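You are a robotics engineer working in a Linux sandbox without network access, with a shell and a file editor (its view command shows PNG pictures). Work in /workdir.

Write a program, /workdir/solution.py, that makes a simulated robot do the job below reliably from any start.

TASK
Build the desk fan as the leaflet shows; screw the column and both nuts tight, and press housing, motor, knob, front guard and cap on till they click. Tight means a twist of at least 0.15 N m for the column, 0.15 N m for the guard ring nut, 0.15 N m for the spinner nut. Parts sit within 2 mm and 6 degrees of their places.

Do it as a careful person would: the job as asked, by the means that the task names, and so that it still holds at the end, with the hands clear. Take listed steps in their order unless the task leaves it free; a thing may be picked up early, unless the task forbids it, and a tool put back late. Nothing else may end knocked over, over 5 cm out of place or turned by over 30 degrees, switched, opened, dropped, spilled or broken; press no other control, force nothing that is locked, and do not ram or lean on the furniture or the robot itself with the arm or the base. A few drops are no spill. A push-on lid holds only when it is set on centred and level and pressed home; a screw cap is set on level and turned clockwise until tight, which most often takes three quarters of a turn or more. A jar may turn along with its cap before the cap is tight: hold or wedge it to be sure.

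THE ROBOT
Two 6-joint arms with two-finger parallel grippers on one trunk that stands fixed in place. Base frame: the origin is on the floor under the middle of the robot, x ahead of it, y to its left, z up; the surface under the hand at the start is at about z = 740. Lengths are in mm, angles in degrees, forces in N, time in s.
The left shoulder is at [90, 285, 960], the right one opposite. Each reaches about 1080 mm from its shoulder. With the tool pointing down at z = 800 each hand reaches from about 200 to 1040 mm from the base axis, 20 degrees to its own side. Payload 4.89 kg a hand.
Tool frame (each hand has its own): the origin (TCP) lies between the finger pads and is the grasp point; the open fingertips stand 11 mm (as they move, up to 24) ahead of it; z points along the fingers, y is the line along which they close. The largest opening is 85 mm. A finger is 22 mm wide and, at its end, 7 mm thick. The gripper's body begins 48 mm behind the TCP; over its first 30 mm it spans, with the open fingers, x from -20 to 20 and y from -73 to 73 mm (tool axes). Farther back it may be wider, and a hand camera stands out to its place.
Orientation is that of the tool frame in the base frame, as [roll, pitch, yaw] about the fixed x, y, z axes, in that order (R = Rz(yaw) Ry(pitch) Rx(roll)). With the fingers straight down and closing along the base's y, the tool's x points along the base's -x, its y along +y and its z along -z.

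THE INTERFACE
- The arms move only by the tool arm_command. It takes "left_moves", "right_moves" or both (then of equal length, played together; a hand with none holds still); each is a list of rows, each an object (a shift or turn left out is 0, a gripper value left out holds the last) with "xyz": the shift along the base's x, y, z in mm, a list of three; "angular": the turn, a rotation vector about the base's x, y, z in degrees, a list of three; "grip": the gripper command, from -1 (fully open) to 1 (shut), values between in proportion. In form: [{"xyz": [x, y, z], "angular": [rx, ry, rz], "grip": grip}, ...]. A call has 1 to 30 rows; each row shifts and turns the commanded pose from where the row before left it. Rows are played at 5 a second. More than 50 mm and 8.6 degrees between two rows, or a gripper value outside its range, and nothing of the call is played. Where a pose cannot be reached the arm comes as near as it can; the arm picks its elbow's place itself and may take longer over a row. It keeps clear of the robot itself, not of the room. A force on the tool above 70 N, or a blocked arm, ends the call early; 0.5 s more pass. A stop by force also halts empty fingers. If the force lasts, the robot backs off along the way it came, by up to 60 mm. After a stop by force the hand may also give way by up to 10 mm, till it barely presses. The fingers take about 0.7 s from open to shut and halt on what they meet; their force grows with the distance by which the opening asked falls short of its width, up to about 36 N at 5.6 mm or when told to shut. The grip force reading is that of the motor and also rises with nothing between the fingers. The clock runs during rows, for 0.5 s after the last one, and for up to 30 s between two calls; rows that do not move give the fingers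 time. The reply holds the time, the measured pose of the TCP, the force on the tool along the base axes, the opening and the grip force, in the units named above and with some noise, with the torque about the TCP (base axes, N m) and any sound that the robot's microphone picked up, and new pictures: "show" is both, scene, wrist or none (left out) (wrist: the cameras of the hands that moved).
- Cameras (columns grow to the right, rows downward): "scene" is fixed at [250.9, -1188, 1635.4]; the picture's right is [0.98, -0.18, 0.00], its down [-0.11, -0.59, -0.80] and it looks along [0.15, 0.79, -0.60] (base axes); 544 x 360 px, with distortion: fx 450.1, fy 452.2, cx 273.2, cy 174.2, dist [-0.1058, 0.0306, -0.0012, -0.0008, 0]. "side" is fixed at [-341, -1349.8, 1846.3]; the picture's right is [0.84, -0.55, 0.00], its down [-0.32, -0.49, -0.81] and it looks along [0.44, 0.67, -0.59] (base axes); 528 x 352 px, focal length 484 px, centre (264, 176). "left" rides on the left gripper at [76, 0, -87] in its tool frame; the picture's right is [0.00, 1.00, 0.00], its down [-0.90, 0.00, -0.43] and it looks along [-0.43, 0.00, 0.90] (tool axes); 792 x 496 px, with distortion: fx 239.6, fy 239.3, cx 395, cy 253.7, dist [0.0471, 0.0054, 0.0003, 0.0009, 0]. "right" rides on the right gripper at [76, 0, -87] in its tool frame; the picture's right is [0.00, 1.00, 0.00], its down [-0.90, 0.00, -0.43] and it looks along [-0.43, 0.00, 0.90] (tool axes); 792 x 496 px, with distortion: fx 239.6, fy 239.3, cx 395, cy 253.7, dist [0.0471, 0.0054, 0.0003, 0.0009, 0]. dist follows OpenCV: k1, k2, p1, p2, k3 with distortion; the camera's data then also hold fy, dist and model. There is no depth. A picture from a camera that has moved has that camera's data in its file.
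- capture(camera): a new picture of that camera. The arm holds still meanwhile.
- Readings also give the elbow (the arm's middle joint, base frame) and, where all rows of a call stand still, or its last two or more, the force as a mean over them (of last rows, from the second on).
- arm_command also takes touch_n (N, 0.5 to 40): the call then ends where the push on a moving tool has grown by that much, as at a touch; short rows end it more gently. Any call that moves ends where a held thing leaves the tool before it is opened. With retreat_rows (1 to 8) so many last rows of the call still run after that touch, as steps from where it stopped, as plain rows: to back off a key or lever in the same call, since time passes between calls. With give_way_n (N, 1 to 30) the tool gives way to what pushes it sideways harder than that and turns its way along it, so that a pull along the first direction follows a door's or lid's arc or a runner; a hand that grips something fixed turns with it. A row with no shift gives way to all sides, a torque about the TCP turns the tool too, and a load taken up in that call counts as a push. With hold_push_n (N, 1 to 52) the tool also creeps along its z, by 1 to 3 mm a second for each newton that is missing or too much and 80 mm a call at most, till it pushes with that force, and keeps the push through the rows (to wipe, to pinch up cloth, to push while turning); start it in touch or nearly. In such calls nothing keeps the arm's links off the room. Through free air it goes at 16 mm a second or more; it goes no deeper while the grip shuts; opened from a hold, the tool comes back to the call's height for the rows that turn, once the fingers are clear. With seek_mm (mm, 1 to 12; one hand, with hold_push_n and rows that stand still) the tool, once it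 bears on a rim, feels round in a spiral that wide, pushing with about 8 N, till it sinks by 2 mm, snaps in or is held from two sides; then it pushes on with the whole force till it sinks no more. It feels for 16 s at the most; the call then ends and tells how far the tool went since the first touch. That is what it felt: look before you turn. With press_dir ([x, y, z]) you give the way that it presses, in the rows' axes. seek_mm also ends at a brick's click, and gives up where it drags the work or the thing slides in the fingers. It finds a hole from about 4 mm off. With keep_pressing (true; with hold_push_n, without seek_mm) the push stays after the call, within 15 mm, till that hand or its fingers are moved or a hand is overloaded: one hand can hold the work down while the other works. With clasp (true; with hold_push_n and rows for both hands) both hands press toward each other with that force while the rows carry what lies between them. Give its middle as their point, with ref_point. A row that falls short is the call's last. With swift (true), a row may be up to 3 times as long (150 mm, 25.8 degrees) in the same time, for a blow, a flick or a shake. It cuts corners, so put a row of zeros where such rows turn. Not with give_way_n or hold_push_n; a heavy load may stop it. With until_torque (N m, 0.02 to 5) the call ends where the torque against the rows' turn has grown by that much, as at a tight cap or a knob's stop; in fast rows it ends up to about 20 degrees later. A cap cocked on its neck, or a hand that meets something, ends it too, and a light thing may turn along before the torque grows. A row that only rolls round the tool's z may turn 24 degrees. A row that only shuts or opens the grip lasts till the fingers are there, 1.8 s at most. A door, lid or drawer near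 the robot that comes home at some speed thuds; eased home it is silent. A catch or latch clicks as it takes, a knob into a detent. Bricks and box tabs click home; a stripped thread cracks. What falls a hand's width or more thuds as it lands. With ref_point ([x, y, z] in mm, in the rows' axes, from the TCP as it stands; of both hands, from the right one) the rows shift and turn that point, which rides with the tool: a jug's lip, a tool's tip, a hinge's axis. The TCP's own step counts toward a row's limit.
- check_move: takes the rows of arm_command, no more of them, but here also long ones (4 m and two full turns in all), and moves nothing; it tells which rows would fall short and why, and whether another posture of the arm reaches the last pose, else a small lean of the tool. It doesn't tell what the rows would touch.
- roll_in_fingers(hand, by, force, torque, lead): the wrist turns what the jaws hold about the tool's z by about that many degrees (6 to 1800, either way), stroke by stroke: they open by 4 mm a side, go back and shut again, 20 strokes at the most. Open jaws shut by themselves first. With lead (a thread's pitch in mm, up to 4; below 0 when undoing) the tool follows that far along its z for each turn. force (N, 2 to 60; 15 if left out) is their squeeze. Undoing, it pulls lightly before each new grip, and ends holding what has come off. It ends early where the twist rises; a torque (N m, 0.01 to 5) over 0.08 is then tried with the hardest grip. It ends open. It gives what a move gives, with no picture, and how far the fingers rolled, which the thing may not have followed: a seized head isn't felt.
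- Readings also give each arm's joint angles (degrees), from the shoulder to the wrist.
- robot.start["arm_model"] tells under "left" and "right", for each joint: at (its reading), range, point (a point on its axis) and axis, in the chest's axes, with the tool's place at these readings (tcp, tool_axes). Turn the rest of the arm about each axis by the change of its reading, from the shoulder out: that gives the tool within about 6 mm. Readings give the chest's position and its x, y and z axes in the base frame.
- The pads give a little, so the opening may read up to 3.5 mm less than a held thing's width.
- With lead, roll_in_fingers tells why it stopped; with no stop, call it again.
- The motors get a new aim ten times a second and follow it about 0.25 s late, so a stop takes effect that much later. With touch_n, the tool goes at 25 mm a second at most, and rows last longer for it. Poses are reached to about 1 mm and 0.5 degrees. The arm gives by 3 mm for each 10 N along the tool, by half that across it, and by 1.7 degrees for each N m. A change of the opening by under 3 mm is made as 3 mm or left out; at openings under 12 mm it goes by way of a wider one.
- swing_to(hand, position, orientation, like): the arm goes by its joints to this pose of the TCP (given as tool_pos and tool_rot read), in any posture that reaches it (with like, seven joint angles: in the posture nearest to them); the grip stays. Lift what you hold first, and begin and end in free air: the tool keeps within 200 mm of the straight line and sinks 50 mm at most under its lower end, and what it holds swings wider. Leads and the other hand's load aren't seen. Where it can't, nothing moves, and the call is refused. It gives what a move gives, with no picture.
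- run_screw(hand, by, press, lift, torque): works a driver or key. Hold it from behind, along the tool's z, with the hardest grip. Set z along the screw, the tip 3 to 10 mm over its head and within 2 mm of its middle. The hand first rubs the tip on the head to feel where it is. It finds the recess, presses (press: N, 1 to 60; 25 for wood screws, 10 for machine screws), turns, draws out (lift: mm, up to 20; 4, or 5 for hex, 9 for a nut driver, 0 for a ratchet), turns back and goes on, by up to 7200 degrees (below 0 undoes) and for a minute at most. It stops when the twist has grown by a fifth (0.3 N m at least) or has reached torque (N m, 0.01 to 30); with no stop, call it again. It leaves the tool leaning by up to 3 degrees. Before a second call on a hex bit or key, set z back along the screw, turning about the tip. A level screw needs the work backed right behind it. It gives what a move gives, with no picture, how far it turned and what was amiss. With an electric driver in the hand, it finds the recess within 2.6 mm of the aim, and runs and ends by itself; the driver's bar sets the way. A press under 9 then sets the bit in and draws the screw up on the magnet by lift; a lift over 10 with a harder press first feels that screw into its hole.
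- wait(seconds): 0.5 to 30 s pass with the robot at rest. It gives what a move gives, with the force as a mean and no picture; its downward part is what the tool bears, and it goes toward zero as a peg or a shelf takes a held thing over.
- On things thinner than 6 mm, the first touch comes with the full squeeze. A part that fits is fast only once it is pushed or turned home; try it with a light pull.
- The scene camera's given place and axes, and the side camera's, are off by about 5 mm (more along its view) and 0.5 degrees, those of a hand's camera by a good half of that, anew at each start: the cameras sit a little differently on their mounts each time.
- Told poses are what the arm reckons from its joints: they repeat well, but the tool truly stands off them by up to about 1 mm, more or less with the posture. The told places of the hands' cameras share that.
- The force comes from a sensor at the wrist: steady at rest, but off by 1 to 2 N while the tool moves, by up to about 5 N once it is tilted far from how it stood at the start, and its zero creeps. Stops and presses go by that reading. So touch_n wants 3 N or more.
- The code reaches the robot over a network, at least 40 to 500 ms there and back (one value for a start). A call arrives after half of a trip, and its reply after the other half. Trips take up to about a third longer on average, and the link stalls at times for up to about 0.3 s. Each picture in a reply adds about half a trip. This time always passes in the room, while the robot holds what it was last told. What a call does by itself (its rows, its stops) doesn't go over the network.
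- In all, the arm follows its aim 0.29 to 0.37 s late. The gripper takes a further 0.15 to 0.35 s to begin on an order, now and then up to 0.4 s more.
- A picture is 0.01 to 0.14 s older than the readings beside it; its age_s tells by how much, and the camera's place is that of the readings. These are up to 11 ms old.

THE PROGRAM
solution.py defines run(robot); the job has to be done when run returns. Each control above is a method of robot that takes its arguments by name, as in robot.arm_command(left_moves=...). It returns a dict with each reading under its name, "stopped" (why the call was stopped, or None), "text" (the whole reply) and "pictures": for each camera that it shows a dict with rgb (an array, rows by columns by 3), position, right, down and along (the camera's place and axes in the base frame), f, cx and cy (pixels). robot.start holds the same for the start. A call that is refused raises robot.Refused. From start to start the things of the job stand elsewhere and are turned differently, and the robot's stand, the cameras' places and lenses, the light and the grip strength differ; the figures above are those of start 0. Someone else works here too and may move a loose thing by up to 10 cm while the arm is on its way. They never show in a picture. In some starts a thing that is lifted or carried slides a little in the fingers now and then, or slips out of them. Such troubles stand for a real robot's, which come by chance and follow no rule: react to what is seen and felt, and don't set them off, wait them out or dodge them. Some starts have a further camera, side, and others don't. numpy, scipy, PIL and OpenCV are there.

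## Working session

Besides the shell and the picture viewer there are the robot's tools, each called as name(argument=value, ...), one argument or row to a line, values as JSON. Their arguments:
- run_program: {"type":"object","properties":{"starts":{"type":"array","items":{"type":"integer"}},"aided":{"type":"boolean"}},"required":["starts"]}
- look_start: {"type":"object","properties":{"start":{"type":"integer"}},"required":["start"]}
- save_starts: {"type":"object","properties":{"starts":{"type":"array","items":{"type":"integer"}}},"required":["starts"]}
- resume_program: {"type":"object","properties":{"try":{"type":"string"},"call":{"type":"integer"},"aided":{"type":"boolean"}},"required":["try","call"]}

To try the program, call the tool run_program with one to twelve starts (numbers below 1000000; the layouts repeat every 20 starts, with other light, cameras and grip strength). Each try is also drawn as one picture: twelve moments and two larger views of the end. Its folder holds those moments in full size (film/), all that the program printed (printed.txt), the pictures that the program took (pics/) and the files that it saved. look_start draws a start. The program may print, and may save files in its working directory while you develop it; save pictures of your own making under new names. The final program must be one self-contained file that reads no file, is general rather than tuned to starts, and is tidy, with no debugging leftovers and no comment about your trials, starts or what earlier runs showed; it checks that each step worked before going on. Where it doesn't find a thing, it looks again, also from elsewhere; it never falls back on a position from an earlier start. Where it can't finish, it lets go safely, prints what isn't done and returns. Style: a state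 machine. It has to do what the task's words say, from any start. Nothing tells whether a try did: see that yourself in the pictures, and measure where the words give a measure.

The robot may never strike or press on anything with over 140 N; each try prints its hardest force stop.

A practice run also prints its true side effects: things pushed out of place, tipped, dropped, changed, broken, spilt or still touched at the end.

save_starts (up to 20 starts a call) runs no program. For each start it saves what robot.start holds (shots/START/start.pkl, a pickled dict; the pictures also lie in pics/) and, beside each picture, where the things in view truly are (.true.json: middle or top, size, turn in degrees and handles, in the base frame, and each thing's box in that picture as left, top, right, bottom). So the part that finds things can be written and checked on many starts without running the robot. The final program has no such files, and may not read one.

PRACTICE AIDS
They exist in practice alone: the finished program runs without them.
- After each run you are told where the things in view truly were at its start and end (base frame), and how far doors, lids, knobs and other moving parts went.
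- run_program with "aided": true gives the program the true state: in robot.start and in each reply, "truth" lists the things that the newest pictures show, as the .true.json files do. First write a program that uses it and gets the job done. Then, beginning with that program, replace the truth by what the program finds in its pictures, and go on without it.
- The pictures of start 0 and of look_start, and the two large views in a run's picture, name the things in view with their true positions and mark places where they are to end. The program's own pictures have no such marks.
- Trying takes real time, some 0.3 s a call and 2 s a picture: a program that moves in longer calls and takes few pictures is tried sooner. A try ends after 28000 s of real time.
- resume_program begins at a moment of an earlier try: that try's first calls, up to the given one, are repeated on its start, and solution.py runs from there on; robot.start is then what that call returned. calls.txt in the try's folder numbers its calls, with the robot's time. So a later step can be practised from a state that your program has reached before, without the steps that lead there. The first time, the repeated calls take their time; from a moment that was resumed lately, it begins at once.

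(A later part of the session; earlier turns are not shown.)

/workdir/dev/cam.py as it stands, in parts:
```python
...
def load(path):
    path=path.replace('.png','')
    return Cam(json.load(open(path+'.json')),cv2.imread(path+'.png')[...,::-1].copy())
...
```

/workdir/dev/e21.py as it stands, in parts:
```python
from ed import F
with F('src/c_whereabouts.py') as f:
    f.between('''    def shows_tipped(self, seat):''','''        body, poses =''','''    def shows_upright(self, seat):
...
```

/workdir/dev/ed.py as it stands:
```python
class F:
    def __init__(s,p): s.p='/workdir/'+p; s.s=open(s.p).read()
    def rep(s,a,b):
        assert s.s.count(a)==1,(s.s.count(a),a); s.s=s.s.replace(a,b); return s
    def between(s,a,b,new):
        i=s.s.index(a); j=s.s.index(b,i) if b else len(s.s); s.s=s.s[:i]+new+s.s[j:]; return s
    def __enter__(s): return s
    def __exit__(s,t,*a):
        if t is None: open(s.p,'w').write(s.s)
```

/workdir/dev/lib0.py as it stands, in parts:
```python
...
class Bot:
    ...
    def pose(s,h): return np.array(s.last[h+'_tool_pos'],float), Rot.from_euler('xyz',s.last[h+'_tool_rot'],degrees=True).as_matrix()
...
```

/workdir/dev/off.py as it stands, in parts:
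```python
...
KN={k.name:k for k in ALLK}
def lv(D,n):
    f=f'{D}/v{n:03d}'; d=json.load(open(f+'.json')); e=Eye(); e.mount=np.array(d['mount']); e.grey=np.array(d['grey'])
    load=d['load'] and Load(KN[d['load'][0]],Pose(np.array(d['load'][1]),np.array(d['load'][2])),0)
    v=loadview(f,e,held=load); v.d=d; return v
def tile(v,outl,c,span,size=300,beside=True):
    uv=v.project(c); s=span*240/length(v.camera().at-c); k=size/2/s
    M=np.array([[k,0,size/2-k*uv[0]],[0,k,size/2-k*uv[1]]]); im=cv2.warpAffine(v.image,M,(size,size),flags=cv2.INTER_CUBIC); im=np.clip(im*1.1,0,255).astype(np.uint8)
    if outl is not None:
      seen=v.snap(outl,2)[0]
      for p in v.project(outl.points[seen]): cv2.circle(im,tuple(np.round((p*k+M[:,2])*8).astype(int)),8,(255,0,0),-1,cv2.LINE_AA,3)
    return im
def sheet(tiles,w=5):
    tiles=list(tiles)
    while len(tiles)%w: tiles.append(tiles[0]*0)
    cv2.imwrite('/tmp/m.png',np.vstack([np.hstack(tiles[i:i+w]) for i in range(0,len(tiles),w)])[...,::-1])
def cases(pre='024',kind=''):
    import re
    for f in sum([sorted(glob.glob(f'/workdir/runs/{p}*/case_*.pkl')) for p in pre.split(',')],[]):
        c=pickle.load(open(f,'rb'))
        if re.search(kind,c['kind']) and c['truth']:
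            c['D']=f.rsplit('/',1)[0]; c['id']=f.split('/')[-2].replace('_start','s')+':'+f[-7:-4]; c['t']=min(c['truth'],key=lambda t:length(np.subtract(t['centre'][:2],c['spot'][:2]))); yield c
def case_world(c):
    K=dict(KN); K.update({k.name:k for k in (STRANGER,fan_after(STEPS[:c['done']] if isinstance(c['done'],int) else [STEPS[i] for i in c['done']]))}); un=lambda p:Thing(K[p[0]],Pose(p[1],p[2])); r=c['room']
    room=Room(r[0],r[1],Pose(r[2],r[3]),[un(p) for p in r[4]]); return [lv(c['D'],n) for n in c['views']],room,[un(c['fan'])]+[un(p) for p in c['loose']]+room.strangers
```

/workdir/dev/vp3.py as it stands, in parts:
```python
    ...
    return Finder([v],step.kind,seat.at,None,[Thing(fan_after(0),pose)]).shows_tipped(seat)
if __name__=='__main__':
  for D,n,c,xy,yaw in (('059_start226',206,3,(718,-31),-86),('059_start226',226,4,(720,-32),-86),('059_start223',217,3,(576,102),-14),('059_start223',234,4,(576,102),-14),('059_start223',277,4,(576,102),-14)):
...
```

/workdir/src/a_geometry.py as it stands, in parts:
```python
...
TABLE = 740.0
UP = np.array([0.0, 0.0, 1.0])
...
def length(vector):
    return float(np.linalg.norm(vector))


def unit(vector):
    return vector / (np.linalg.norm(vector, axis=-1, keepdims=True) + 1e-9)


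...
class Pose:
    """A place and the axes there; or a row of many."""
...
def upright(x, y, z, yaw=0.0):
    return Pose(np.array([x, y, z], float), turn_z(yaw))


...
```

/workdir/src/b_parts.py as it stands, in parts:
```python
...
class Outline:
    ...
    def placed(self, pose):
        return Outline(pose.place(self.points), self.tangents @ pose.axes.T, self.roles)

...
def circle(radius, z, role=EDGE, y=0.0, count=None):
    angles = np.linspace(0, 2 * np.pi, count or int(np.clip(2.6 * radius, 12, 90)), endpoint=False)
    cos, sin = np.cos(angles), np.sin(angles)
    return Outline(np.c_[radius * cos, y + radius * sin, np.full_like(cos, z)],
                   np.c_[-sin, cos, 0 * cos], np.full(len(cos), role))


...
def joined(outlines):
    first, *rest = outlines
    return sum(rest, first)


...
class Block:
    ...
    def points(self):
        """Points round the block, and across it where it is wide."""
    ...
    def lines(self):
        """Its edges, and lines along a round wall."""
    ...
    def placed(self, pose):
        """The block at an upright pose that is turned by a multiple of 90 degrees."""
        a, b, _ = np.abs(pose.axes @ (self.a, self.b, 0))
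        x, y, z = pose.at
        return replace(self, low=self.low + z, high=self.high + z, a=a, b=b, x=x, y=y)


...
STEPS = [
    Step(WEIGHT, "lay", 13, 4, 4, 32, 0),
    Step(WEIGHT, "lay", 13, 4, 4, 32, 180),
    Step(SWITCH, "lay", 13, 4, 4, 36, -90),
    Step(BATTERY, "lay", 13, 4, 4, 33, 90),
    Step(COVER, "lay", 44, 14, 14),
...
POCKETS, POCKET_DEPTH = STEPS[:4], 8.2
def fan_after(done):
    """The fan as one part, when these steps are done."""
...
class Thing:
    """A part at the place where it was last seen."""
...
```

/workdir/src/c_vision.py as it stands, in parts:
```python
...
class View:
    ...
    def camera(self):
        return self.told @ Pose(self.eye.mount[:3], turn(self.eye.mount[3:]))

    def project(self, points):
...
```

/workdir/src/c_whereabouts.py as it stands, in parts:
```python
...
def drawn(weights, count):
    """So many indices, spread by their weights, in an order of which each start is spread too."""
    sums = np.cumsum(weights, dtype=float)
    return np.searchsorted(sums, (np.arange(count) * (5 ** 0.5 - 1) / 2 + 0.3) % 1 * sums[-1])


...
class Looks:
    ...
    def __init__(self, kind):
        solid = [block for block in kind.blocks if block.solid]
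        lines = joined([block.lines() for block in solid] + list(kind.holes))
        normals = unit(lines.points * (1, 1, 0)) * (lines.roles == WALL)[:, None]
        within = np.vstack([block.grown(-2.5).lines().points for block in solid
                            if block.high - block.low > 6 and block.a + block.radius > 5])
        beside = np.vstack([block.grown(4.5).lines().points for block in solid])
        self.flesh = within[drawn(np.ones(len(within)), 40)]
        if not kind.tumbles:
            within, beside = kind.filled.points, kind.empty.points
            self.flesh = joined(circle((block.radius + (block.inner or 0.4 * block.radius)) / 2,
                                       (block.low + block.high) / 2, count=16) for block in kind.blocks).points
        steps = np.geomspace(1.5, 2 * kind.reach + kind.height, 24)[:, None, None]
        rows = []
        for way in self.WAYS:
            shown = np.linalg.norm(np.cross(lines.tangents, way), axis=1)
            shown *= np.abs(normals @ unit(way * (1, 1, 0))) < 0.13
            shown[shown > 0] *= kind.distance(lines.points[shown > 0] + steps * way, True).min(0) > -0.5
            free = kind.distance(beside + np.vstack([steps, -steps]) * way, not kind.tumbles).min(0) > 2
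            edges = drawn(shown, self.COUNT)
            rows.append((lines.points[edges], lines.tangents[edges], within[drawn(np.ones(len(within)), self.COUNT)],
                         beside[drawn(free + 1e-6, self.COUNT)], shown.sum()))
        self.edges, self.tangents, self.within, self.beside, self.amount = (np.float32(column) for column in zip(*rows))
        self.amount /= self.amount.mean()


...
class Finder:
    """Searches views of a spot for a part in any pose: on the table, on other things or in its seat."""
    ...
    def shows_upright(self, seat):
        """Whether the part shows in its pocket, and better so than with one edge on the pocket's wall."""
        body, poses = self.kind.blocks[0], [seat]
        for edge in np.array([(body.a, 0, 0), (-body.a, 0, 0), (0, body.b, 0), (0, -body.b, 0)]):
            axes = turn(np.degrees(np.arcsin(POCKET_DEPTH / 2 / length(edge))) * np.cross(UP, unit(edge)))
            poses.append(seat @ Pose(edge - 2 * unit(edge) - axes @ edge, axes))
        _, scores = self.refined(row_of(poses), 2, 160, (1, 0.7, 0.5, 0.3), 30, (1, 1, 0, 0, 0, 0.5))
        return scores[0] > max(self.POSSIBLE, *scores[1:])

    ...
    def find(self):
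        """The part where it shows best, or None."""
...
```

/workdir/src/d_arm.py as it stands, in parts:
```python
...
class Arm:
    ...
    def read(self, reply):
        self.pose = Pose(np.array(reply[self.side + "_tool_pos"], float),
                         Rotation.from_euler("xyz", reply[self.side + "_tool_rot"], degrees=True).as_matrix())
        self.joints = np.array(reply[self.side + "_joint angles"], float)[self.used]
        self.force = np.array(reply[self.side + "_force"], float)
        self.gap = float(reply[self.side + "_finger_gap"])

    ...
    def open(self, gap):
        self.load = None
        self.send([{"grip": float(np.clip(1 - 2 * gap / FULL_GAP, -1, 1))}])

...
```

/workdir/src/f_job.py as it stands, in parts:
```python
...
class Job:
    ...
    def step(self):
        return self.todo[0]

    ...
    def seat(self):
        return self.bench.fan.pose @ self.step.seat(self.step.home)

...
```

```bash
cd /workdir && for s in 13 17; do echo == $s; grep -v "^      c\|^      check" runs/060_start$s/log.txt | sed -n '/LEAN/,$p' | cut -c1-200 | grep -v "choose\|prepare\|advance" | head -62; done
```

```text
== 13
  LEAN off [3.0, -1.7, 0.0] h 12.1
[3] inspect c164 t363 real 227 
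    v049 locate fan ok at [654.0, 105.9] yaw -158.2 moved 0.7 sup 0.81 sight 0.80 col 1.00/0.00 err [1.0, -0.1, 0.0] tyaw -158.0 tilt 0 foot 740.0
    v050 locate battery pack ok at [738.7, -110.5] yaw 71.6 moved 0.5 sup 0.92 sight 1.00 col 1.00/0.00 err [0.7, -0.5, 0.0] tyaw -19.0 tilt 0 foot 740.0
[3] pick c170 t382 real 234 right battery pack tilt 0 aside None
[3] carry c175 t389 real 238 
[3] insert c178 t397 real 242 
[3] release c190 t415 real 252 h 4.0 (start 4 home 4)
[3] verify c192 t418 real 254 
    v053 locate fan ok at [654.4, 105.2] yaw -158.4 moved 0.8 sup 0.81 sight 0.76 col 1.00/0.00 err [0.4, 0.2, 0.0] tyaw -158.0 tilt 0 foot 740.0
[4] inspect c194 t420 real 255 
    v054 locate fan ok at [655.1, 105.8] yaw -158.1 moved 0.9 sup 0.85 sight 0.79 col 0.98/0.00 err [1.1, 0.8, 0.0] tyaw -158.0 tilt 0 foot 740.0
    v055 locate base cover ok at [844.5, 139.2] yaw 103.9 moved 0.2 sup 0.87 sight 0.88 col 1.00/0.36 err [1.5, 0.2, 0.0] tyaw 104.0 tilt 0 foot 740.0
[4] pick c200 t437 real 264 left base cover tilt 0 aside None
[4] carry c204 t444 real 267 
    v057 slide 0.4 gap 36.9 err [1.0, 1.0, -0.8] tyaw -158.0 tilt 0 foot 789.0
    twist -1.0
[4] insert c207 t450 real 272 
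[4] release c208 t454 real 275 h 14.0 (start 14 home 14)
[4] verify c210 t457 real 276 
    v058 locate fan ok at [655.3, 105.6] yaw -156.4 moved 0.3 sup 0.96 sight 0.81 col 1.00/0.46 err [1.3, 0.6, 0.0] tyaw -158.0 tilt 0 foot 740.0
[5] inspect c212 t460 real 278 
    v059 locate fan ok at [654.3, 105.1] yaw -156.6 moved 1.0 sup 0.89 sight 0.78 col 0.99/0.44 err [0.3, 0.1, 0.0] tyaw -158.0 tilt 0 foot 740.0
    v060 locate speed knob ok at [836.7, -41.8] yaw 0.0 moved 0.8 sup 0.82 sight 1.00 col 1.00/0.00 err [0.7, -0.8, 0.5] tyaw -56.0 tilt 0 foot 740.0
[5] pick c218 t476 real 284 right speed knob tilt 0 aside None
[5] carry c223 t484 real 286 
[5] insert c226 t490 real 290 
    v063 slide 0.8 gap 21.7 err [0.9, -0.6, 0.2] tyaw -77.0 tilt 0 foot 788.0
    v064 slide 0.8 gap 21.7 err [0.3, -0.5, 0.4] tyaw -77.0 tilt 0 foot 788.0
    v065 slide -0.0 gap 21.7 err [0.8, -0.5, -0.4] tyaw -78.0 tilt 1 foot 783.0
    v066 slide -0.0 gap 21.7 err [0.1, -0.2, 0.5] tyaw -78.0 tilt 1 foot 783.0
    v067 slide -0.8 gap 21.7 err [0.6, -0.1, -0.1] tyaw -79.0 tilt 9 foot 779.0
  SETBACK the speed knob does not go into its seat
[5] recover c253 t557 real 347 
[5] study c261 t571 real 355 
    case_072 speed knob 5 views spot [702.0, -20.0, 748.0] FOUND [704.0, -21.0, 748.0] t0 score 1.22 err [0.7, -0.7, 0.5] tyaw -95.0 tilt 0 foot 740.0
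[5] inspect c272 t590 real 368 
    v073 locate fan ok at [652.7, 113.6] yaw -156.9 moved 8.6 sup 0.85 sight 0.84 col 1.00/0.44 err [0.7, 0.6, 0.0] tyaw -160.0 tilt 0 foot 740.0
    v074 locate fan ok at [652.6, 113.5] yaw -156.7 moved 0.2 sup 0.85 sight 0.80 col 1.00/0.46 err [0.6, 0.5, 0.0] tyaw -160.0 tilt 0 foot 740.0
    v075 locate speed knob ok at [704.1, -21.0] yaw -0.0 moved 0.5 sup 0.86 sight 1.00 col 1.00/0.00 err [1.1, -1.0, 0.5] tyaw -95.0 tilt 0 foot 740.0
[5] pick c279 t605 real 375 right speed knob tilt 0 aside None
[5] carry c283 t611 real 378 
[5] insert c286 t616 real 382 
    v078 slide -0.4 gap 22.0 err [1.0, -0.6, 0.3] tyaw -102.0 tilt 0 foot 788.0
    v079 slide -0.0 gap 22.0 err [0.8, -0.7, -0.2] tyaw -102.0 tilt 0 foot 787.0
    v080 slide -0.0 gap 21.7 err [1.0, -0.7, -0.0] tyaw -103.0 tilt 5 foot 782.0
    v081 slide -0.0 gap 21.7 err [0.8, -0.5, 0.3] tyaw -103.0 tilt 5 foot 782.0
    v082 slide -0.0 gap 21.7 err [1.2, -1.1, 0.0] tyaw -107.0 tilt 13 foot 777.0
  SETBACK the speed knob does not go into its seat
[5] recover c316 t687 real 441 
[5] study c324 t701 real 447 
[5] search c324 t701 real 447 
    stock [('fan', 0, [653.0, 113.0], 1.37), ('d knob', 0, [702.0, -21.0], 0.75), ('column', 0, [580.0, 371.0], 0.46), ('ousing', 0, [622.0, -39.0], 0.87), ('motor', 0, [662.0, -245.0], 0.63), (' guar
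    tile_094 speed knob 4 views spot [612.0, 85.0, 755.0] FOUND [704.0, -21.0, 748.0] t0 score 1.18 err [1.0, -0.6, 0.5] tyaw -120.0 tilt 0 foot 740.0
    tile_094 speed knob 4 views spot [612.0, -120.0, 755.0] FOUND [704.0, -20.0, 748.0] t0 score 1.21 err [0.6, -0.1, 0.5] tyaw -120.0 tilt 0 foot 740.0
    tile_094 speed knob 4 views spot [812.0, 85.0, 755.0] FOUND [704.0, -21.0, 748.0] t0 score 1.14 err [0.8, -0.7, 0.5] tyaw -120.0 tilt 0 foot 740.0
    tile_094 speed knob 4 views spot [812.0, -120.0, 755.0] FOUND [704.0, -20.0, 748.0] t0 score 1.19 err [1.1, -0.4, 0.5] tyaw -120.0 tilt 0 foot 740.0
    tile_094 speed knob 4 views spot [812.0, -325.0, 755.0] FOUND [878.0, -222.0, 752.0] t135 score 0.53 err [175.3, -201.7, 5.0] tyaw -120.0 tilt 0 foot 740.0
    tile_094 speed knob 4 views spot [1012.0, -120.0, 755.0] FOUND [987.0, -80.0, 796.0] t45 score 0.57 err [283.9, -60.3, 49.1] tyaw -120.0 tilt 0 foot 740.0
    tile_094 speed knob 4 views spot [1012.0, -325.0, 755.0] FOUND [997.0, -243.0, 783.0] t48 score 0.45 err [294.5, -222.8, 36.5] tyaw -120.0 tilt 0 foot 740.0
[5] study c352 t749 real 531 
    case_099 speed knob 5 views spot [702.0, -20.0, 748.0] FOUND [703.0, -21.0, 748.0] t0 score 1.22 err [0.2, -0.6, 0.5] tyaw -120.0 tilt 0 foot 740.0
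== 17
  LEAN off [-4.0, 0.6, 0.0] h 11.9
[3] inspect c121 t314 real 267 
    v038 locate battery pack ok at [544.9, 361.6] yaw 137.0 moved 0.9 sup 0.94 sight 1.00 col 1.00/0.00 err [0.9, -0.4, 0.0] tyaw 47.0 tilt 0 foot 740.0
[3] pick c124 t322 real 270 left battery pack tilt 0 aside None
[3] carry c128 t330 real 273 
[3] insert c131 t338 real 278 
[3] release c138 t350 real 284 h 4.0 (start 4 home 4)
[3] verify c140 t353 real 285 
    v041 locate fan ok at [675.9, -11.3] yaw -77.4 moved 0.4 sup 0.88 sight 0.77 col 0.99/0.00 err [0.9, -0.3, 0.0] tyaw -77.0 tilt 0 foot 740.0
[4] inspect c142 t355 real 287 
    v042 locate fan ok at [675.8, -11.4] yaw -77.4 moved 0.2 sup 0.89 sight 0.76 col 0.99/0.00 err [0.8, -0.4, 0.0] tyaw -77.0 tilt 0 foot 740.0
[4] turn_back c145 t361 real 290 
[3] study c145 t361 real 290 
    case_047 speed switch 5 views spot [641.0, -19.0, 759.0] FOUND [644.0, -19.0, 764.0] t28 score 0.96 err [0.0, -0.8, -1.9] tyaw 13.0 tilt 28 foot 744.0
[3] pick c156 t385 real 305 right speed switch tilt 14 aside ([550.0, 60.0, 740.0], 0)
[3] move_aside c163 t412 real 314 
[3] study c168 t422 real 318 
    case_052 speed switch 5 views spot [550.0, 60.0, 760.0] FOUND [549.0, 60.0, 760.0] t0 score 1.16 err [-0.4, -0.4, 0.5] tyaw 1.0 tilt 0 foot 740.0
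[3] inspect c179 t446 real 333 
    v053 locate speed switch ok at [549.6, 59.6] yaw -179.5 moved 1.0 sup 0.90 sight 1.00 col 0.75/0.05 err [0.6, -0.4, 0.5] tyaw 1.0 tilt 0 foot 740.0
[3] pick c184 t467 real 340 left speed switch tilt 0 aside None
[3] carry c189 t476 real 343 
[3] insert c192 t482 real 347 
[3] release c197 t490 real 351 h 4.0 (start 4 home 4)
[3] verify c199 t493 real 352 
    v056 locate fan ok at [675.8, -11.7] yaw -77.3 moved 0.3 sup 0.87 sight 0.77 col 1.00/0.00 err [0.8, -0.7, 0.0] tyaw -77.0 tilt 0 foot 740.0
[4] inspect c201 t496 real 354 
    v057 locate fan ok at [675.9, -11.4] yaw -77.2 moved 0.3 sup 0.88 sight 0.77 col 1.00/0.00 err [0.9, -0.4, 0.0] tyaw -77.0 tilt 0 foot 740.0
    v058 locate base cover ok at [741.6, 158.8] yaw -91.6 moved 1.8 sup 0.73 sight 0.88 col 1.00/0.34 err [0.6, -0.2, 0.0] tyaw -91.0 tilt 0 foot 740.0
[4] pick c206 t507 real 359 left base cover tilt 0 aside None
[4] carry c210 t514 real 362 
    v060 slide 0.4 gap 36.5 err [1.0, 0.4, -0.1] tyaw -77.0 tilt 0 foot 789.0
    twist -0.25
[4] insert c213 t520 real 367 
[4] release c218 t530 real 372 h 13.9 (start 14 home 14)
[4] verify c220 t533 real 374 
    v061 locate fan ok at [676.4, -12.2] yaw -77.5 moved 0.9 sup 0.93 sight 0.80 col 1.00/0.32 err [1.4, -1.2, 0.0] tyaw -77.0 tilt 0 foot 740.0
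[5] inspect c222 t536 real 376 
    v062 locate speed knob ok at [780.1, 37.1] yaw -0.0 moved 2.3 sup 0.86 sight 1.00 col 1.00/0.00 err [0.1, -0.9, 0.5] tyaw 114.0 tilt 0 foot 740.0
[5] pick c225 t541 real 378 left speed knob tilt 0 aside None
[5] carry c229 t549 real 382 
[5] insert c232 t555 real 386 
    v065 slide 0.4 gap 21.5 err [0.5, 0.1, -0.5] tyaw 110.0 tilt 0 foot 781.0
    v066 slide 0.4 gap 21.5 err [-0.3, -0.0, 0.1] tyaw 110.0 tilt 0 foot 781.0
[5] press c245 t592 real 423 h 35.5 (start 35.5 home 34)
[5] release c246 t594 real 425 h 32.4 (start 35.5 home 34)
[5] verify c251 t602 real 431 
    v067 locate fan ok at [675.7, -9.9] yaw -78.9 moved 2.4 sup 0.94 sight 0.84 col 1.00/0.00 err [-0.3, 0.1, 0.0] tyaw -77.0 tilt 0 foot 740.0
[6] finish c253 t605 real 433 
```

```bash
cd /workdir && ls runs/060_start13 | grep -v "^v[0-9]" | head -50; python3 - <<'E'
import json,glob
last=None
for f in sorted(glob.glob('/workdir/runs/060_start13/v*.json')):
    d=json.load(open(f)); t=d['truth']
    if 'speed switch' in t and int(f[-8:-5])>44:
        s=t['speed switch'][0]; b=t['desk fan base'][0]; c=t['base cover'][0]
        row=(s['centre'],s['tilt'],s['yaw'],s['foot_top_z'],b['centre'],b['yaw'],c['centre'],c['yaw'],c['tilt'])
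        if row!=last: print(f[-9:-5],s['seen'],*row)
        last=row
E
```

```text
calls.txt
case_030.pkl
case_041.pkl
case_072.pkl
case_099.pkl
case_114.pkl
case_141.pkl
case_155.pkl
case_181.pkl
case_196.pkl
case_223.pkl
case_237.pkl
film
film.png
log.txt
pics
printed.txt
solution.py
state_106.pkl
state_128.pkl
state_150.pkl
state_164.pkl
state_194.pkl
state_212.pkl
state_272.pkl
state_363.pkl
state_419.pkl
state_507.pkl
state_57.pkl
state_570.pkl
state_654.pkl
state_714.pkl
state_804.pkl
state_82.pkl
state_865.pkl
v045 45 [598.0, 218.0, 759.0] 0 -43.0 [740.0, 779.0] [653.0, 106.0, 769.0] -158.0 [843.0, 139.0, 755.0] 104.0 0
v047 47 [598.0, 218.0, 760.0] 0 -41.0 [740.0, 779.0] [653.0, 106.0, 769.0] -158.0 [843.0, 139.0, 755.0] 104.0 0
v048 48 [640.0, 139.0, 778.0] 1 23.0 [758.0, 797.0] [653.0, 106.0, 769.0] -158.0 [843.0, 139.0, 755.0] 104.0 0
v049 49 [643.0, 137.0, 771.0] 0 23.0 [752.0, 791.0] [653.0, 106.0, 769.0] -158.0 [843.0, 139.0, 755.0] 104.0 0
v053 53 [644.0, 137.0, 771.0] 0 23.0 [752.0, 791.0] [654.0, 105.0, 769.0] -158.0 [843.0, 139.0, 755.0] 104.0 0
v056 56 [644.0, 137.0, 771.0] 0 23.0 [752.0, 791.0] [654.0, 105.0, 769.0] -158.0 [843.0, 138.0, 755.0] 104.0 0
v057 57 [644.0, 137.0, 771.0] 0 23.0 [752.0, 791.0] [654.0, 105.0, 769.0] -158.0 [654.0, 105.0, 805.0] -158.0 0
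v058 58 [641.0, 139.0, 770.0] 10 26.0 [748.0, 791.0] [654.0, 105.0, 769.0] -158.0 [654.0, 105.0, 770.0] -158.0 1
v062 62 [641.0, 139.0, 769.0] 11 26.0 [748.0, 791.0] [654.0, 105.0, 769.0] -158.0 [654.0, 105.0, 770.0] -158.0 1
v063 63 [641.0, 139.0, 769.0] 12 26.0 [748.0, 791.0] [654.0, 105.0, 769.0] -158.0 [654.0, 105.0, 770.0] -158.0 1
v064 64 [641.0, 139.0, 769.0] 16 25.0 [747.0, 790.0] [654.0, 105.0, 769.0] -158.0 [654.0, 106.0, 770.0] -158.0 1
v065 65 [642.0, 140.0, 769.0] 21 21.0 [747.0, 791.0] [654.0, 106.0, 769.0] -159.0 [653.0, 107.0, 771.0] -161.0 2
v066 66 [642.0, 140.0, 769.0] 22 22.0 [747.0, 791.0] [654.0, 107.0, 769.0] -159.0 [653.0, 107.0, 771.0] -160.0 2
v067 67 [639.0, 146.0, 769.0] 17 22.0 [747.0, 791.0] [652.0, 112.0, 769.0] -160.0 [652.0, 113.0, 770.0] -158.0 1
v068 68 [639.0, 146.0, 769.0] 17 20.0 [747.0, 790.0] [652.0, 113.0, 769.0] -160.0 [652.0, 113.0, 770.0] -158.0 1
v078 78 [639.0, 146.0, 769.0] 16 20.0 [747.0, 790.0] [652.0, 113.0, 769.0] -160.0 [652.0, 113.0, 770.0] -158.0 1
v079 79 [640.0, 146.0, 769.0] 20 20.0 [747.0, 790.0] [652.0, 113.0, 769.0] -160.0 [652.0, 113.0, 770.0] -159.0 1
v080 80 [642.0, 149.0, 770.0] 17 16.0 [748.0, 792.0] [652.0, 116.0, 769.0] -160.0 [652.0, 116.0, 771.0] -163.0 2
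v081 81 [641.0, 151.0, 770.0] 12 20.0 [748.0, 792.0] [652.0, 116.0, 769.0] -160.0 [652.0, 116.0, 770.0] -163.0 1
v082 82 [638.0, 156.0, 769.0] 20 21.0 [747.0, 791.0] [652.0, 123.0, 769.0] -159.0 [652.0, 123.0, 771.0] -157.0 2
v083 83 [638.0, 156.0, 769.0] 19 20.0 [747.0, 791.0] [651.0, 123.0, 769.0] -159.0 [652.0, 124.0, 770.0] -157.0 1
v104 104 [638.0, 156.0, 769.0] 19 20.0 [747.0, 791.0] [651.0, 123.0, 769.0] -159.0 [651.0, 124.0, 770.0] -157.0 1
v105 105 [639.0, 156.0, 769.0] 18 20.0 [747.0, 791.0] [651.0, 123.0, 769.0] -159.0 [651.0, 123.0, 770.0] -158.0 1
v106 106 [638.0, 156.0, 769.0] 21 20.0 [747.0, 790.0] [651.0, 123.0, 769.0] -159.0 [651.0, 124.0, 770.0] -158.0 1
v107 107 [638.0, 157.0, 769.0] 17 21.0 [747.0, 790.0] [651.0, 123.0, 769.0] -159.0 [651.0, 124.0, 770.0] -159.0 1
v109 109 [637.0, 164.0, 769.0] 12 23.0 [748.0, 790.0] [651.0, 131.0, 769.0] -157.0 [651.0, 131.0, 769.0] -158.0 1
v110 110 [637.0, 165.0, 769.0] 12 23.0 [748.0, 790.0] [651.0, 131.0, 769.0] -157.0 [651.0, 131.0, 769.0] -158.0 1
v120 120 [637.0, 165.0, 769.0] 13 23.0 [748.0, 790.0] [651.0, 131.0, 769.0] -157.0 [651.0, 131.0, 769.0] -158.0 1
v121 121 [638.0, 164.0, 769.0] 17 23.0 [747.0, 790.0] [651.0, 131.0, 769.0] -157.0 [651.0, 131.0, 770.0] -158.0 1
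v122 122 [635.0, 163.0, 770.0] 11 23.0 [748.0, 791.0] [651.0, 130.0, 769.0] -157.0 [651.0, 131.0, 770.0] -155.0 1
v123 123 [635.0, 163.0, 770.0] 11 23.0 [748.0, 791.0] [651.0, 130.0, 769.0] -157.0 [651.0, 130.0, 770.0] -155.0 1
v124 124 [630.0, 164.0, 769.0] 16 26.0 [747.0, 791.0] [648.0, 132.0, 769.0] -154.0 [647.0, 133.0, 770.0] -152.0 1
v125 125 [630.0, 165.0, 769.0] 14 26.0 [748.0, 790.0] [647.0, 133.0, 769.0] -154.0 [647.0, 134.0, 770.0] -151.0 1
v146 146 [630.0, 165.0, 769.0] 15 26.0 [747.0, 790.0] [647.0, 133.0, 769.0] -154.0 [647.0, 134.0, 770.0] -152.0 1
v147 147 [631.0, 164.0, 769.0] 18 26.0 [747.0, 791.0] [647.0, 133.0, 769.0] -154.0 [647.0, 133.0, 770.0] -153.0 1
v148 148 [627.0, 164.0, 770.0] 19 25.0 [747.0, 792.0] [646.0, 133.0, 769.0] -153.0 [646.0, 133.0, 772.0] -148.0 2
v149 149 [626.0, 164.0, 770.0] 19 25.0 [747.0, 793.0] [645.0, 134.0, 769.0] -153.0 [645.0, 134.0, 772.0] -148.0 2
v150 150 [624.0, 163.0, 771.0] 13 29.0 [749.0, 793.0] [644.0, 134.0, 769.0] -150.0 [644.0, 134.0, 771.0] -144.0 2
v151 151 [626.0, 165.0, 769.0] 14 27.0 [748.0, 791.0] [644.0, 134.0, 769.0] -150.0 [644.0, 135.0, 770.0] -148.0 1
v160 160 [626.0, 165.0, 769.0] 16 27.0 [747.0, 790.0] [644.0, 134.0, 769.0] -150.0 [644.0, 135.0, 770.0] -149.0 1
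v161 161 [626.0, 164.0, 769.0] 17 28.0 [747.0, 791.0] [644.0, 134.0, 769.0] -150.0 [644.0, 134.0, 770.0] -149.0 1
v162 162 [625.0, 165.0, 769.0] 20 30.0 [747.0, 791.0] [644.0, 134.0, 769.0] -150.0 [643.0, 135.0, 770.0] -150.0 1
v163 163 [625.0, 165.0, 769.0] 21 30.0 [747.0, 791.0] [643.0, 134.0, 769.0] -150.0 [643.0, 135.0, 770.0] -149.0 1
v164 164 [626.0, 169.0, 771.0] 19 22.0 [748.0, 794.0] [637.0, 137.0, 769.0] -154.0 [637.0, 137.0, 773.0] -161.0 3
v165 165 [621.0, 170.0, 769.0] 17 28.0 [747.0, 790.0] [637.0, 137.0, 769.0] -154.0 [637.0, 138.0, 770.0] -153.0 1
v187 187 [621.0, 170.0, 769.0] 18 27.0 [747.0, 790.0] [637.0, 137.0, 769.0] -154.0 [637.0, 138.0, 770.0] -153.0 1
v188 188 [622.0, 169.0, 769.0] 20 26.0 [747.0, 790.0] [637.0, 137.0, 769.0] -154.0 [637.0, 138.0, 770.0] -154.0 1
v189 189 [617.0, 174.0, 768.0] 20 26.0 [746.0, 790.0] [635.0, 142.0, 769.0] -151.0 [635.0, 143.0, 770.0] -150.0 1
v190 190 [617.0, 174.0, 768.0] 20 27.0 [747.0, 790.0] [635.0, 143.0, 769.0] -151.0 [634.0, 143.0, 770.0] -150.0 1
v191 191 [612.0, 177.0, 769.0] 18 31.0 [747.0, 791.0] [632.0, 147.0, 769.0] -149.0 [632.0, 147.0, 771.0] -145.0 2
v192 192 [613.0, 177.0, 769.0] 16 30.0 [747.0, 791.0] [632.0, 147.0, 769.0] -149.0 [632.0, 148.0, 770.0] -146.0 1
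v201 201 [613.0, 177.0, 769.0] 17 30.0 [747.0, 791.0] [632.0, 147.0, 769.0] -149.0 [632.0, 148.0, 770.0] -146.0 1
v202 202 [613.0, 177.0, 769.0] 17 30.0 [747.0, 791.0] [632.0, 147.0, 769.0] -149.0 [632.0, 147.0, 770.0] -147.0 1
v203 203 [613.0, 177.0, 769.0] 18 31.0 [747.0, 791.0] [632.0, 147.0, 769.0] -149.0 [632.0, 147.0, 770.0] -147.0 1
v204 204 [614.0, 180.0, 769.0] 21 28.0 [747.0, 790.0] [631.0, 149.0, 769.0] -150.0 [630.0, 150.0, 771.0] -152.0 0
v205 205 [613.0, 181.0, 769.0] 21 28.0 [747.0, 790.0] [631.0, 150.0, 769.0] -150.0 [630.0, 150.0, 771.0] -152.0 0
v206 206 [608.0, 182.0, 769.0] 15 30.0 [747.0, 791.0] [628.0, 151.0, 769.0] -150.0 [628.0, 152.0, 770.0] -147.0 1
v207 207 [609.0, 183.0, 769.0] 12 29.0 [748.0, 790.0] [628.0, 151.0, 769.0] -150.0 [628.0, 152.0, 769.0] -148.0 1
v228 228 [609.0, 182.0, 769.0] 14 29.0 [748.0, 790.0] [628.0, 151.0, 769.0] -150.0 [628.0, 152.0, 770.0] -148.0 1
v229 229 [610.0, 181.0, 769.0] 15 29.0 [748.0, 791.0] [628.0, 151.0, 769.0] -150.0 [628.0, 151.0, 770.0] -148.0 1
v230 230 [608.0, 187.0, 769.0] 17 30.0 [747.0, 790.0] [626.0, 155.0, 769.0] -149.0 [626.0, 156.0, 770.0] -150.0 1
v231 231 [608.0, 188.0, 769.0] 16 30.0 [747.0, 790.0] [626.0, 156.0, 769.0] -149.0 [626.0, 156.0, 770.0] -150.0 0
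v232 232 [604.0, 190.0, 769.0] 18 32.0 [747.0, 792.0] [624.0, 160.0, 769.0] -148.0 [624.0, 161.0, 771.0] -145.0 2
v233 233 [605.0, 190.0, 769.0] 17 31.0 [747.0, 791.0] [624.0, 160.0, 769.0] -148.0 [624.0, 161.0, 770.0] -145.0 1
v243 243 [605.0, 191.0, 769.0] 18 31.0 [747.0, 790.0] [624.0, 160.0, 769.0] -148.0 [624.0, 161.0, 770.0] -147.0 1
v244 244 [605.0, 190.0, 769.0] 19 31.0 [747.0, 790.0] [624.0, 160.0, 769.0] -148.0 [624.0, 161.0, 770.0] -147.0 1
v245 245 [604.0, 189.0, 770.0] 10 32.0 [749.0, 792.0] [624.0, 160.0, 769.0] -148.0 [624.0, 160.0, 770.0] -147.0 1
v246 246 [603.0, 190.0, 770.0] 8 32.0 [749.0, 792.0] [624.0, 160.0, 769.0] -148.0 [624.0, 160.0, 770.0] -147.0 1
v247 247 [604.0, 191.0, 763.0] 0 32.0 [744.0, 783.0] [623.0, 160.0, 769.0] -148.0 [624.0, 161.0, 769.0] -144.0 0
```

```bash
cd /workdir && ls runs | sed 's/_start.*//' | uniq -c | tr '\n' ' '; python3 - <<'E'
import json,glob,collections
out=collections.defaultdict(list)
for D in sorted(glob.glob('/workdir/runs/0[3-6]*')):
    fs=sorted(glob.glob(D+'/v[0-9]*.json'))
    if not fs: continue
    d=json.load(open(fs[-1])); t=d.get('truth') or {}
    n=d['done'] if isinstance(d['done'],int) else len(d['done'])
    if n<8 or 'base cover' not in t: continue
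    b=t['desk fan base'][0]; c=t['base cover'][0]
    out[D.split('/')[-1][:3]].append(int((c['yaw']-b['yaw']+180)%360-180))
for k,v in out.items(): print(k,v)
E
```

```text
      1 002       1 003       1 004       1 005       1 006       1 007       1 008       1 009       1 010       1 011       1 012       1 013       1 014       1 015       1 016       1 017      10 018      10 019       1 020       3 021       8 022       3 023       6 024       6 025       1 026       1 027       1 028       1 029       8 030       8 031       3 032       1 033       1 034       1 035      10 036       1 037       1 038       1 039      10 040       1 041       3 042      12 043       1 044      10 048      10 049       2 050       1 051       1 052       1 053       1 054       1 055       1 056      10 057       1 058      10 059       6 060 030 [0, 1, -1, 0, -1, 0, 0, 0]
031 [0, -1, 0, 0, 0]
032 [-1, 0, -2]
036 [0, 0, 0, 0, 0, 0, 0, 5]
038 [0]
040 [0, 0, 1, 0, 0, 0, 0, 0, 0, -1]
041 [0]
042 [0, 0, 0]
043 [1, -1, 0, 1, 0, 0, 1, -2, -2, 0, -1]
044 [0]
048 [-2, 0, 1, -1, 0, 0, -1, 3, 1, 1]
050 [0, 0]
051 [-1]
052 [-1]
053 [-1]
054 [-2]
055 [1]
056 [0]
```

```bash
cd /workdir/dev && cat > sw.py <<'E'
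from off import *
import sys
from multiprocessing import Pool
def one(c):
    V,room,things=case_world(c); k=KN[c['kind']]
    things=[t for t in things if t.kind is not k]
    th=Finder(V,k,c['spot'],room,things).find(); t=c['t']
    return c['id'],th and (th.pose.at,th.pose.axes,th.score),t
if __name__=='__main__':
    C=list(cases(sys.argv[1],sys.argv[2]))[::int(sys.argv[3])]
    with Pool(8) as p: R=p.map(one,C)
    tiles=[]; bad=0
    for c,(i,f,t) in zip(C,R):
        k=KN[c['kind']]
        if f is None: print(i,'NONE',t['centre'],t['tilt']); continue
        th=Thing(k,Pose(f[0],f[1]),f[2]); e=th.centre-t['centre']; b=length(e)>5 or abs(th.tilt-t['tilt'])>15; bad+=b
        print(i,f"t{th.tilt:.0f}/{t['tilt']} score {th.score:.2f} err {np.round(e,1)} foot {t['foot_top_z'][0]}",'BAD'*int(b))
        if len(sys.argv)>4 and len(tiles)<20:
            V,_,_=case_world(c)
            L=joined([b.lines() for b in k.blocks]).placed(th.pose)
            for v in V[:5]:
                im=tile(v,None,np.array(t['centre'],float),35); uv=v.project(np.array(t['centre'],float)); s=35*240/length(v.camera().at-t['centre']); kk=150/s
                for p in v.project(L.points[::2]): cv2.circle(im,tuple(np.round(((p-uv)*kk+150)*8).astype(int)),6,(255,0,0),-1,cv2.LINE_AA,3)
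                tiles.append(im)
    print('bad',bad,'of',len(C))
    if tiles: sheet(tiles)
E
nproc; python3 sw.py 060_start3 switch 6 show
```

```text
2
060s3:058 t28/31 score 0.99 err [-0.4  0.3 -1.3] foot 744.0 
060s3:088 t120/57 score 0.97 err [-10.   -1.6 -10.3] foot 744.0 BAD
060s3:130 t116/57 score 0.93 err [-10.6  -3.3  -9.7] foot 744.0 BAD
bad 2 of 3
```

View /tmp/m.png

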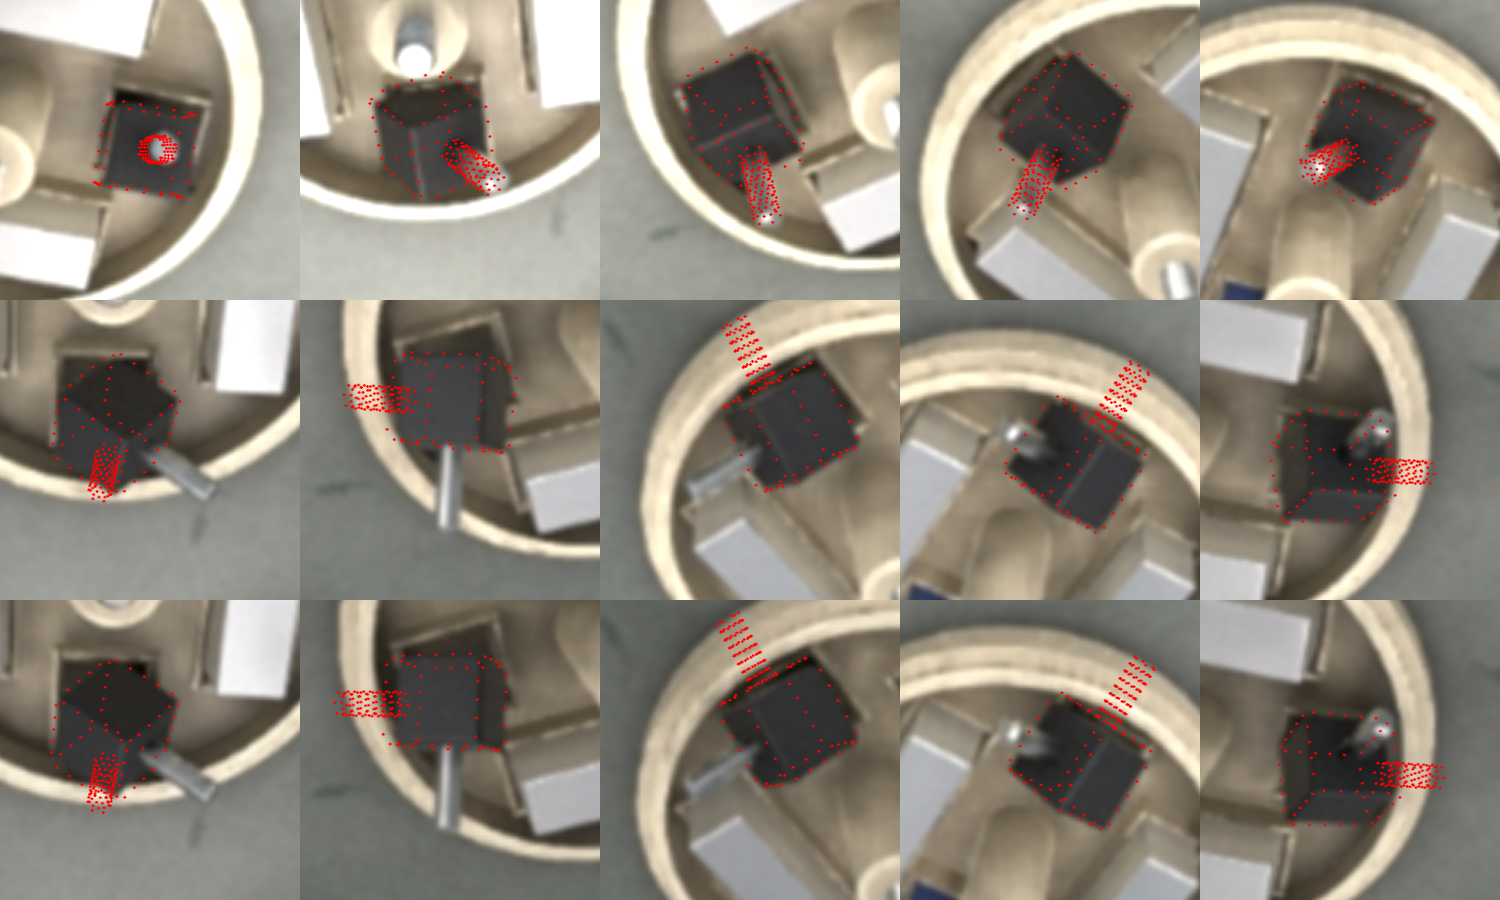

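```bash
cd /workdir/dev && cat > e23.py <<'E'
from ed import F
with F('src/c_whereabouts.py') as f:
    f.rep("""        self.flesh = within[drawn(np.ones(len(within)), 40)]
""","""        stems = [np.linspace(block.low, block.high, 24)[:, None] * UP for block in solid if block.a + block.radius < 5]
        self.flesh = np.vstack([within[drawn(np.ones(len(within)), 40)], *stems])
""")
    f.rep('''"""Whether the part shows in its pocket, and better so than with one edge on the pocket's wall."""''',
          '''"""Whether the part shows in its pocket, and better so than standing or leaning on the pocket's wall."""''')
    f.rep("""            poses.append(seat @ Pose(edge - 2 * unit(edge) - axes @ edge, axes))
""","""            poses.append(seat @ Pose(edge - 2 * unit(edge) - axes @ edge, axes))
            poses.append(seat @ upright(*(0.3 * edge + POCKET_DEPTH * UP)))
""")
E
python3 e23.py; python3 sw.py 060_start3,060_start6,060_start17,060_start8 switch 3; cat vp3.py
```

```text
060s3:058 t28/31 score 0.99 err [-0.4  0.1 -1.1] foot 744.0 
060s3:073 t56/56 score 0.87 err [-2.   2.2 -1.3] foot 744.0 
060s3:088 t56/57 score 0.88 err [-2.   1.9 -1.5] foot 744.0 
060s3:115 t56/57 score 0.92 err [-2.   2.  -1.6] foot 744.0 
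060s3:130 t56/57 score 0.88 err [-2.6  1.4 -1.9] foot 744.0 
060s3:157 t79/80 score 0.94 err [-0.8  0.8  0. ] foot 744.0 
060s6:055 t47/49 score 1.15 err [-0.3  2.2 -1.5] foot 744.0 
060s6:070 t39/39 score 1.11 err [ 0.7  0.8 -1.3] foot 744.0 
060s6:085 t53/56 score 1.04 err [ 1.3  2.3 -1.3] foot 744.0 
060s6:112 t56/57 score 1.09 err [ 2.   2.1 -1.4] foot 744.0 
060s6:127 t55/58 score 1.09 err [ 1.1  1.8 -1.8] foot 744.0 
060s6:154 t54/58 score 1.13 err [ 1.1  1.8 -1.4] foot 744.0 
060s6:169 t57/59 score 1.08 err [ 1.1  2.1 -1.5] foot 744.0 
060s6:196 t56/59 score 1.10 err [ 0.8  2.2 -1.4] foot 744.0 
060s6:223 t58/60 score 1.09 err [ 1.2  1.6 -1.7] foot 744.0 
060s6:238 t58/61 score 1.13 err [ 1.3  1.6 -2.5] foot 744.0 
060s6:265 t58/61 score 1.09 err [ 1.1  1.6 -1.6] foot 744.0 
060s6:280 t58/61 score 1.12 err [ 1.6  1.9 -1.9] foot 744.0 
060s6:307 t57/61 score 1.13 err [ 1.4  1.6 -1.6] foot 744.0 
060s6:334 t57/60 score 1.13 err [ 1.5  1.6 -1.7] foot 744.0 
060s6:349 t43/45 score 1.14 err [ 0.8  1.6 -1.7] foot 744.0 
060s6:376 t55/60 score 0.99 err [ 1.   2.1 -1.7] foot 744.0 
060s6:391 t53/57 score 1.14 err [ 1.7  1.6 -1.2] foot 744.0 
060s6:418 t55/59 score 1.11 err [ 1.8  1.6 -1.5] foot 744.0 
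060s17:047 t29/28 score 0.96 err [-0.3 -0.7 -1.5] foot 744.0 
060s8:063 t38/40 score 1.09 err [ 1.2 -0.6 -1. ] foot 744.0 
060s8:078 t0/0 score 1.19 err [ 0.  -0.8  0.5] foot 740.0 
bad 0 of 27
from off import *
import re,collections
def chk(v,pose,i):
    step=STEPS[i]; seat=pose@step.seat(step.home)
    return Finder([v],step.kind,seat.at,None,[Thing(fan_after(0),pose)]).shows_tipped(seat)
if __name__=='__main__':
  for D,n,c,xy,yaw in (('059_start226',206,3,(718,-31),-86),('059_start226',226,4,(720,-32),-86),('059_start223',217,3,(576,102),-14),('059_start223',234,4,(576,102),-14),('059_start223',277,4,(576,102),-14)):
    e=Eye(); v=loadview(glob.glob(f'/workdir/runs/{D}/pics/{n:03d}_*.png')[0],e,50); e.grey=np.median(v.image[50:300,100:700].reshape(-1,3),axis=0)
    f=locate(v,Thing(fan_after(c),upright(*xy,TABLE,yaw))); t=time.time()
    print(D[-3:],n,chk(v,f.pose,2).round(2),round(time.time()-t,1),flush=True)
  V=[]
  for D in sorted(glob.glob('/workdir/runs/04[0-8]*')):
    if not glob.glob(D+'/log.txt'): continue
    for m in re.finditer(r'\[([0-3])\] verify.*\n(?:.*\n){0,3}? +v(\d+) locate fan ok at \[(\S+), (\S+)\] yaw (\S+).*\n\[\d\] advance',open(D+'/log.txt').read()): V.append((D,m))
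  for i in range(4):
    r=[]
    for D,m in V:
        if int(m[1]) in (i,3):
            s=chk(lv(D,int(m[2])),upright(float(m[3]),float(m[4]),TABLE,float(m[5])),i); r.append((s[1:].max()/s[0],s[0],np.argmax(s[1:])))
    r=np.array(r); print(KINDS[i].name,len(r),'tipped/upright',np.percentile(r[:,0],[50,90,98,100]).round(2),'upright',np.percentile(r[:,1],[0,10,50]).round(2),r[np.argsort(-r[:,0])[:6],2],flush=True)
```

```bash
cd /workdir/dev && cat > vp4.py <<'E'
from off import *
import re,collections
from multiprocessing import Pool
_r=Finder.refined
def refined(s,*a,**k): r=_r(s,*a,**k); Finder.last=r[1]; return r
Finder.refined=refined
def chk(a):
    D,n,x,y,yaw=a; v=lv(D,n); pose=upright(x,y,TABLE,yaw); step=STEPS[2]; seat=pose@step.seat(step.home)
    ok=Finder([v],step.kind,seat.at,None,[Thing(fan_after(STEPS[:2]),pose)]).shows_upright(seat); s=Finder.last
    t=v.d['truth'].get('speed switch',[{}])[0]
    return D[-12:],n,ok,s[0],s[1::2].max()/s[0],s[2::2].max()/s[0],t.get('tilt'),t.get('foot_top_z',[0])[0]
if __name__=='__main__':
  V=[]
  for D in sorted(glob.glob('/workdir/runs/04[0-8]*')+glob.glob('/workdir/runs/060*')):
    if not glob.glob(D+'/log.txt'): continue
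    for m in re.finditer(r'\[(3\] verify|4\] inspect).*\n(?:.*\n){0,3}? +v(\d+) locate fan ok at \[(\S+), (\S+)\] yaw (\S+)',open(D+'/log.txt').read()): V.append((D,int(m[2]),float(m[3]),float(m[4]),float(m[5])))
  with Pool(2) as p: R=p.map(chk,V)
  good=[r for r in R if r[6]==0 and r[7]==744]; G=np.array([r[3:6] for r in good])
  print(len(good),'up',np.percentile(G[:,0],[0,10,50]).round(2),'tipped',np.percentile(G[:,1],[50,90,100]).round(2),'wall',np.percentile(G[:,2],[50,90,98,100]).round(2))
  for r in R:
    if r not in good or not r[2]: print(r[:3],np.round(r[3:6],2),r[6:])
E
python3 vp4.py
```

```text
47 up [0.46 0.71 1.06] tipped [0.65 0.75 0.78] wall [0.94 1.   1.04 1.08]
('/040_start31', 61, np.False_) [0.46 0.61 1.01] (0, 744.0)
('/040_start35', 50, np.False_) [1.15 0.63 1.03] (0, 744.0)
('/040_start37', 43, np.False_) [0.77 0.62 1.03] (0, 744.0)
('048_start125', 60, np.False_) [0.89 0.76 1.08] (0, 744.0)
('048_start151', 49, np.False_) [0.76 0.71 1.  ] (0, 744.0)
('/060_start13', 53, np.False_) [0.94 0.72 1.01] (0, 752.0)
('/060_start13', 54, np.False_) [1.13 0.63 1.05] (0, 752.0)
('/060_start17', 41, np.False_) [0.82 1.4  1.07] (28, 744.0)
('/060_start17', 42, np.False_) [0.83 1.38 1.11] (28, 744.0)
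('s/060_start3', 52, np.False_) [0.61 1.38 1.23] (31, 744.0)
('s/060_start3', 53, np.False_) [0.55 1.19 1.09] (31, 744.0)
('s/060_start6', 49, np.False_) [0.92 1.07 1.03] (49, 744.0)
('s/060_start6', 50, np.False_) [0.84 1.15 1.01] (49, 744.0)
('s/060_start8', 52, np.False_) [0.73 1.77 0.89] (29, 744.0)
('s/060_start8', 53, np.False_) [0.73 1.8  0.94] (29, 744.0)
```

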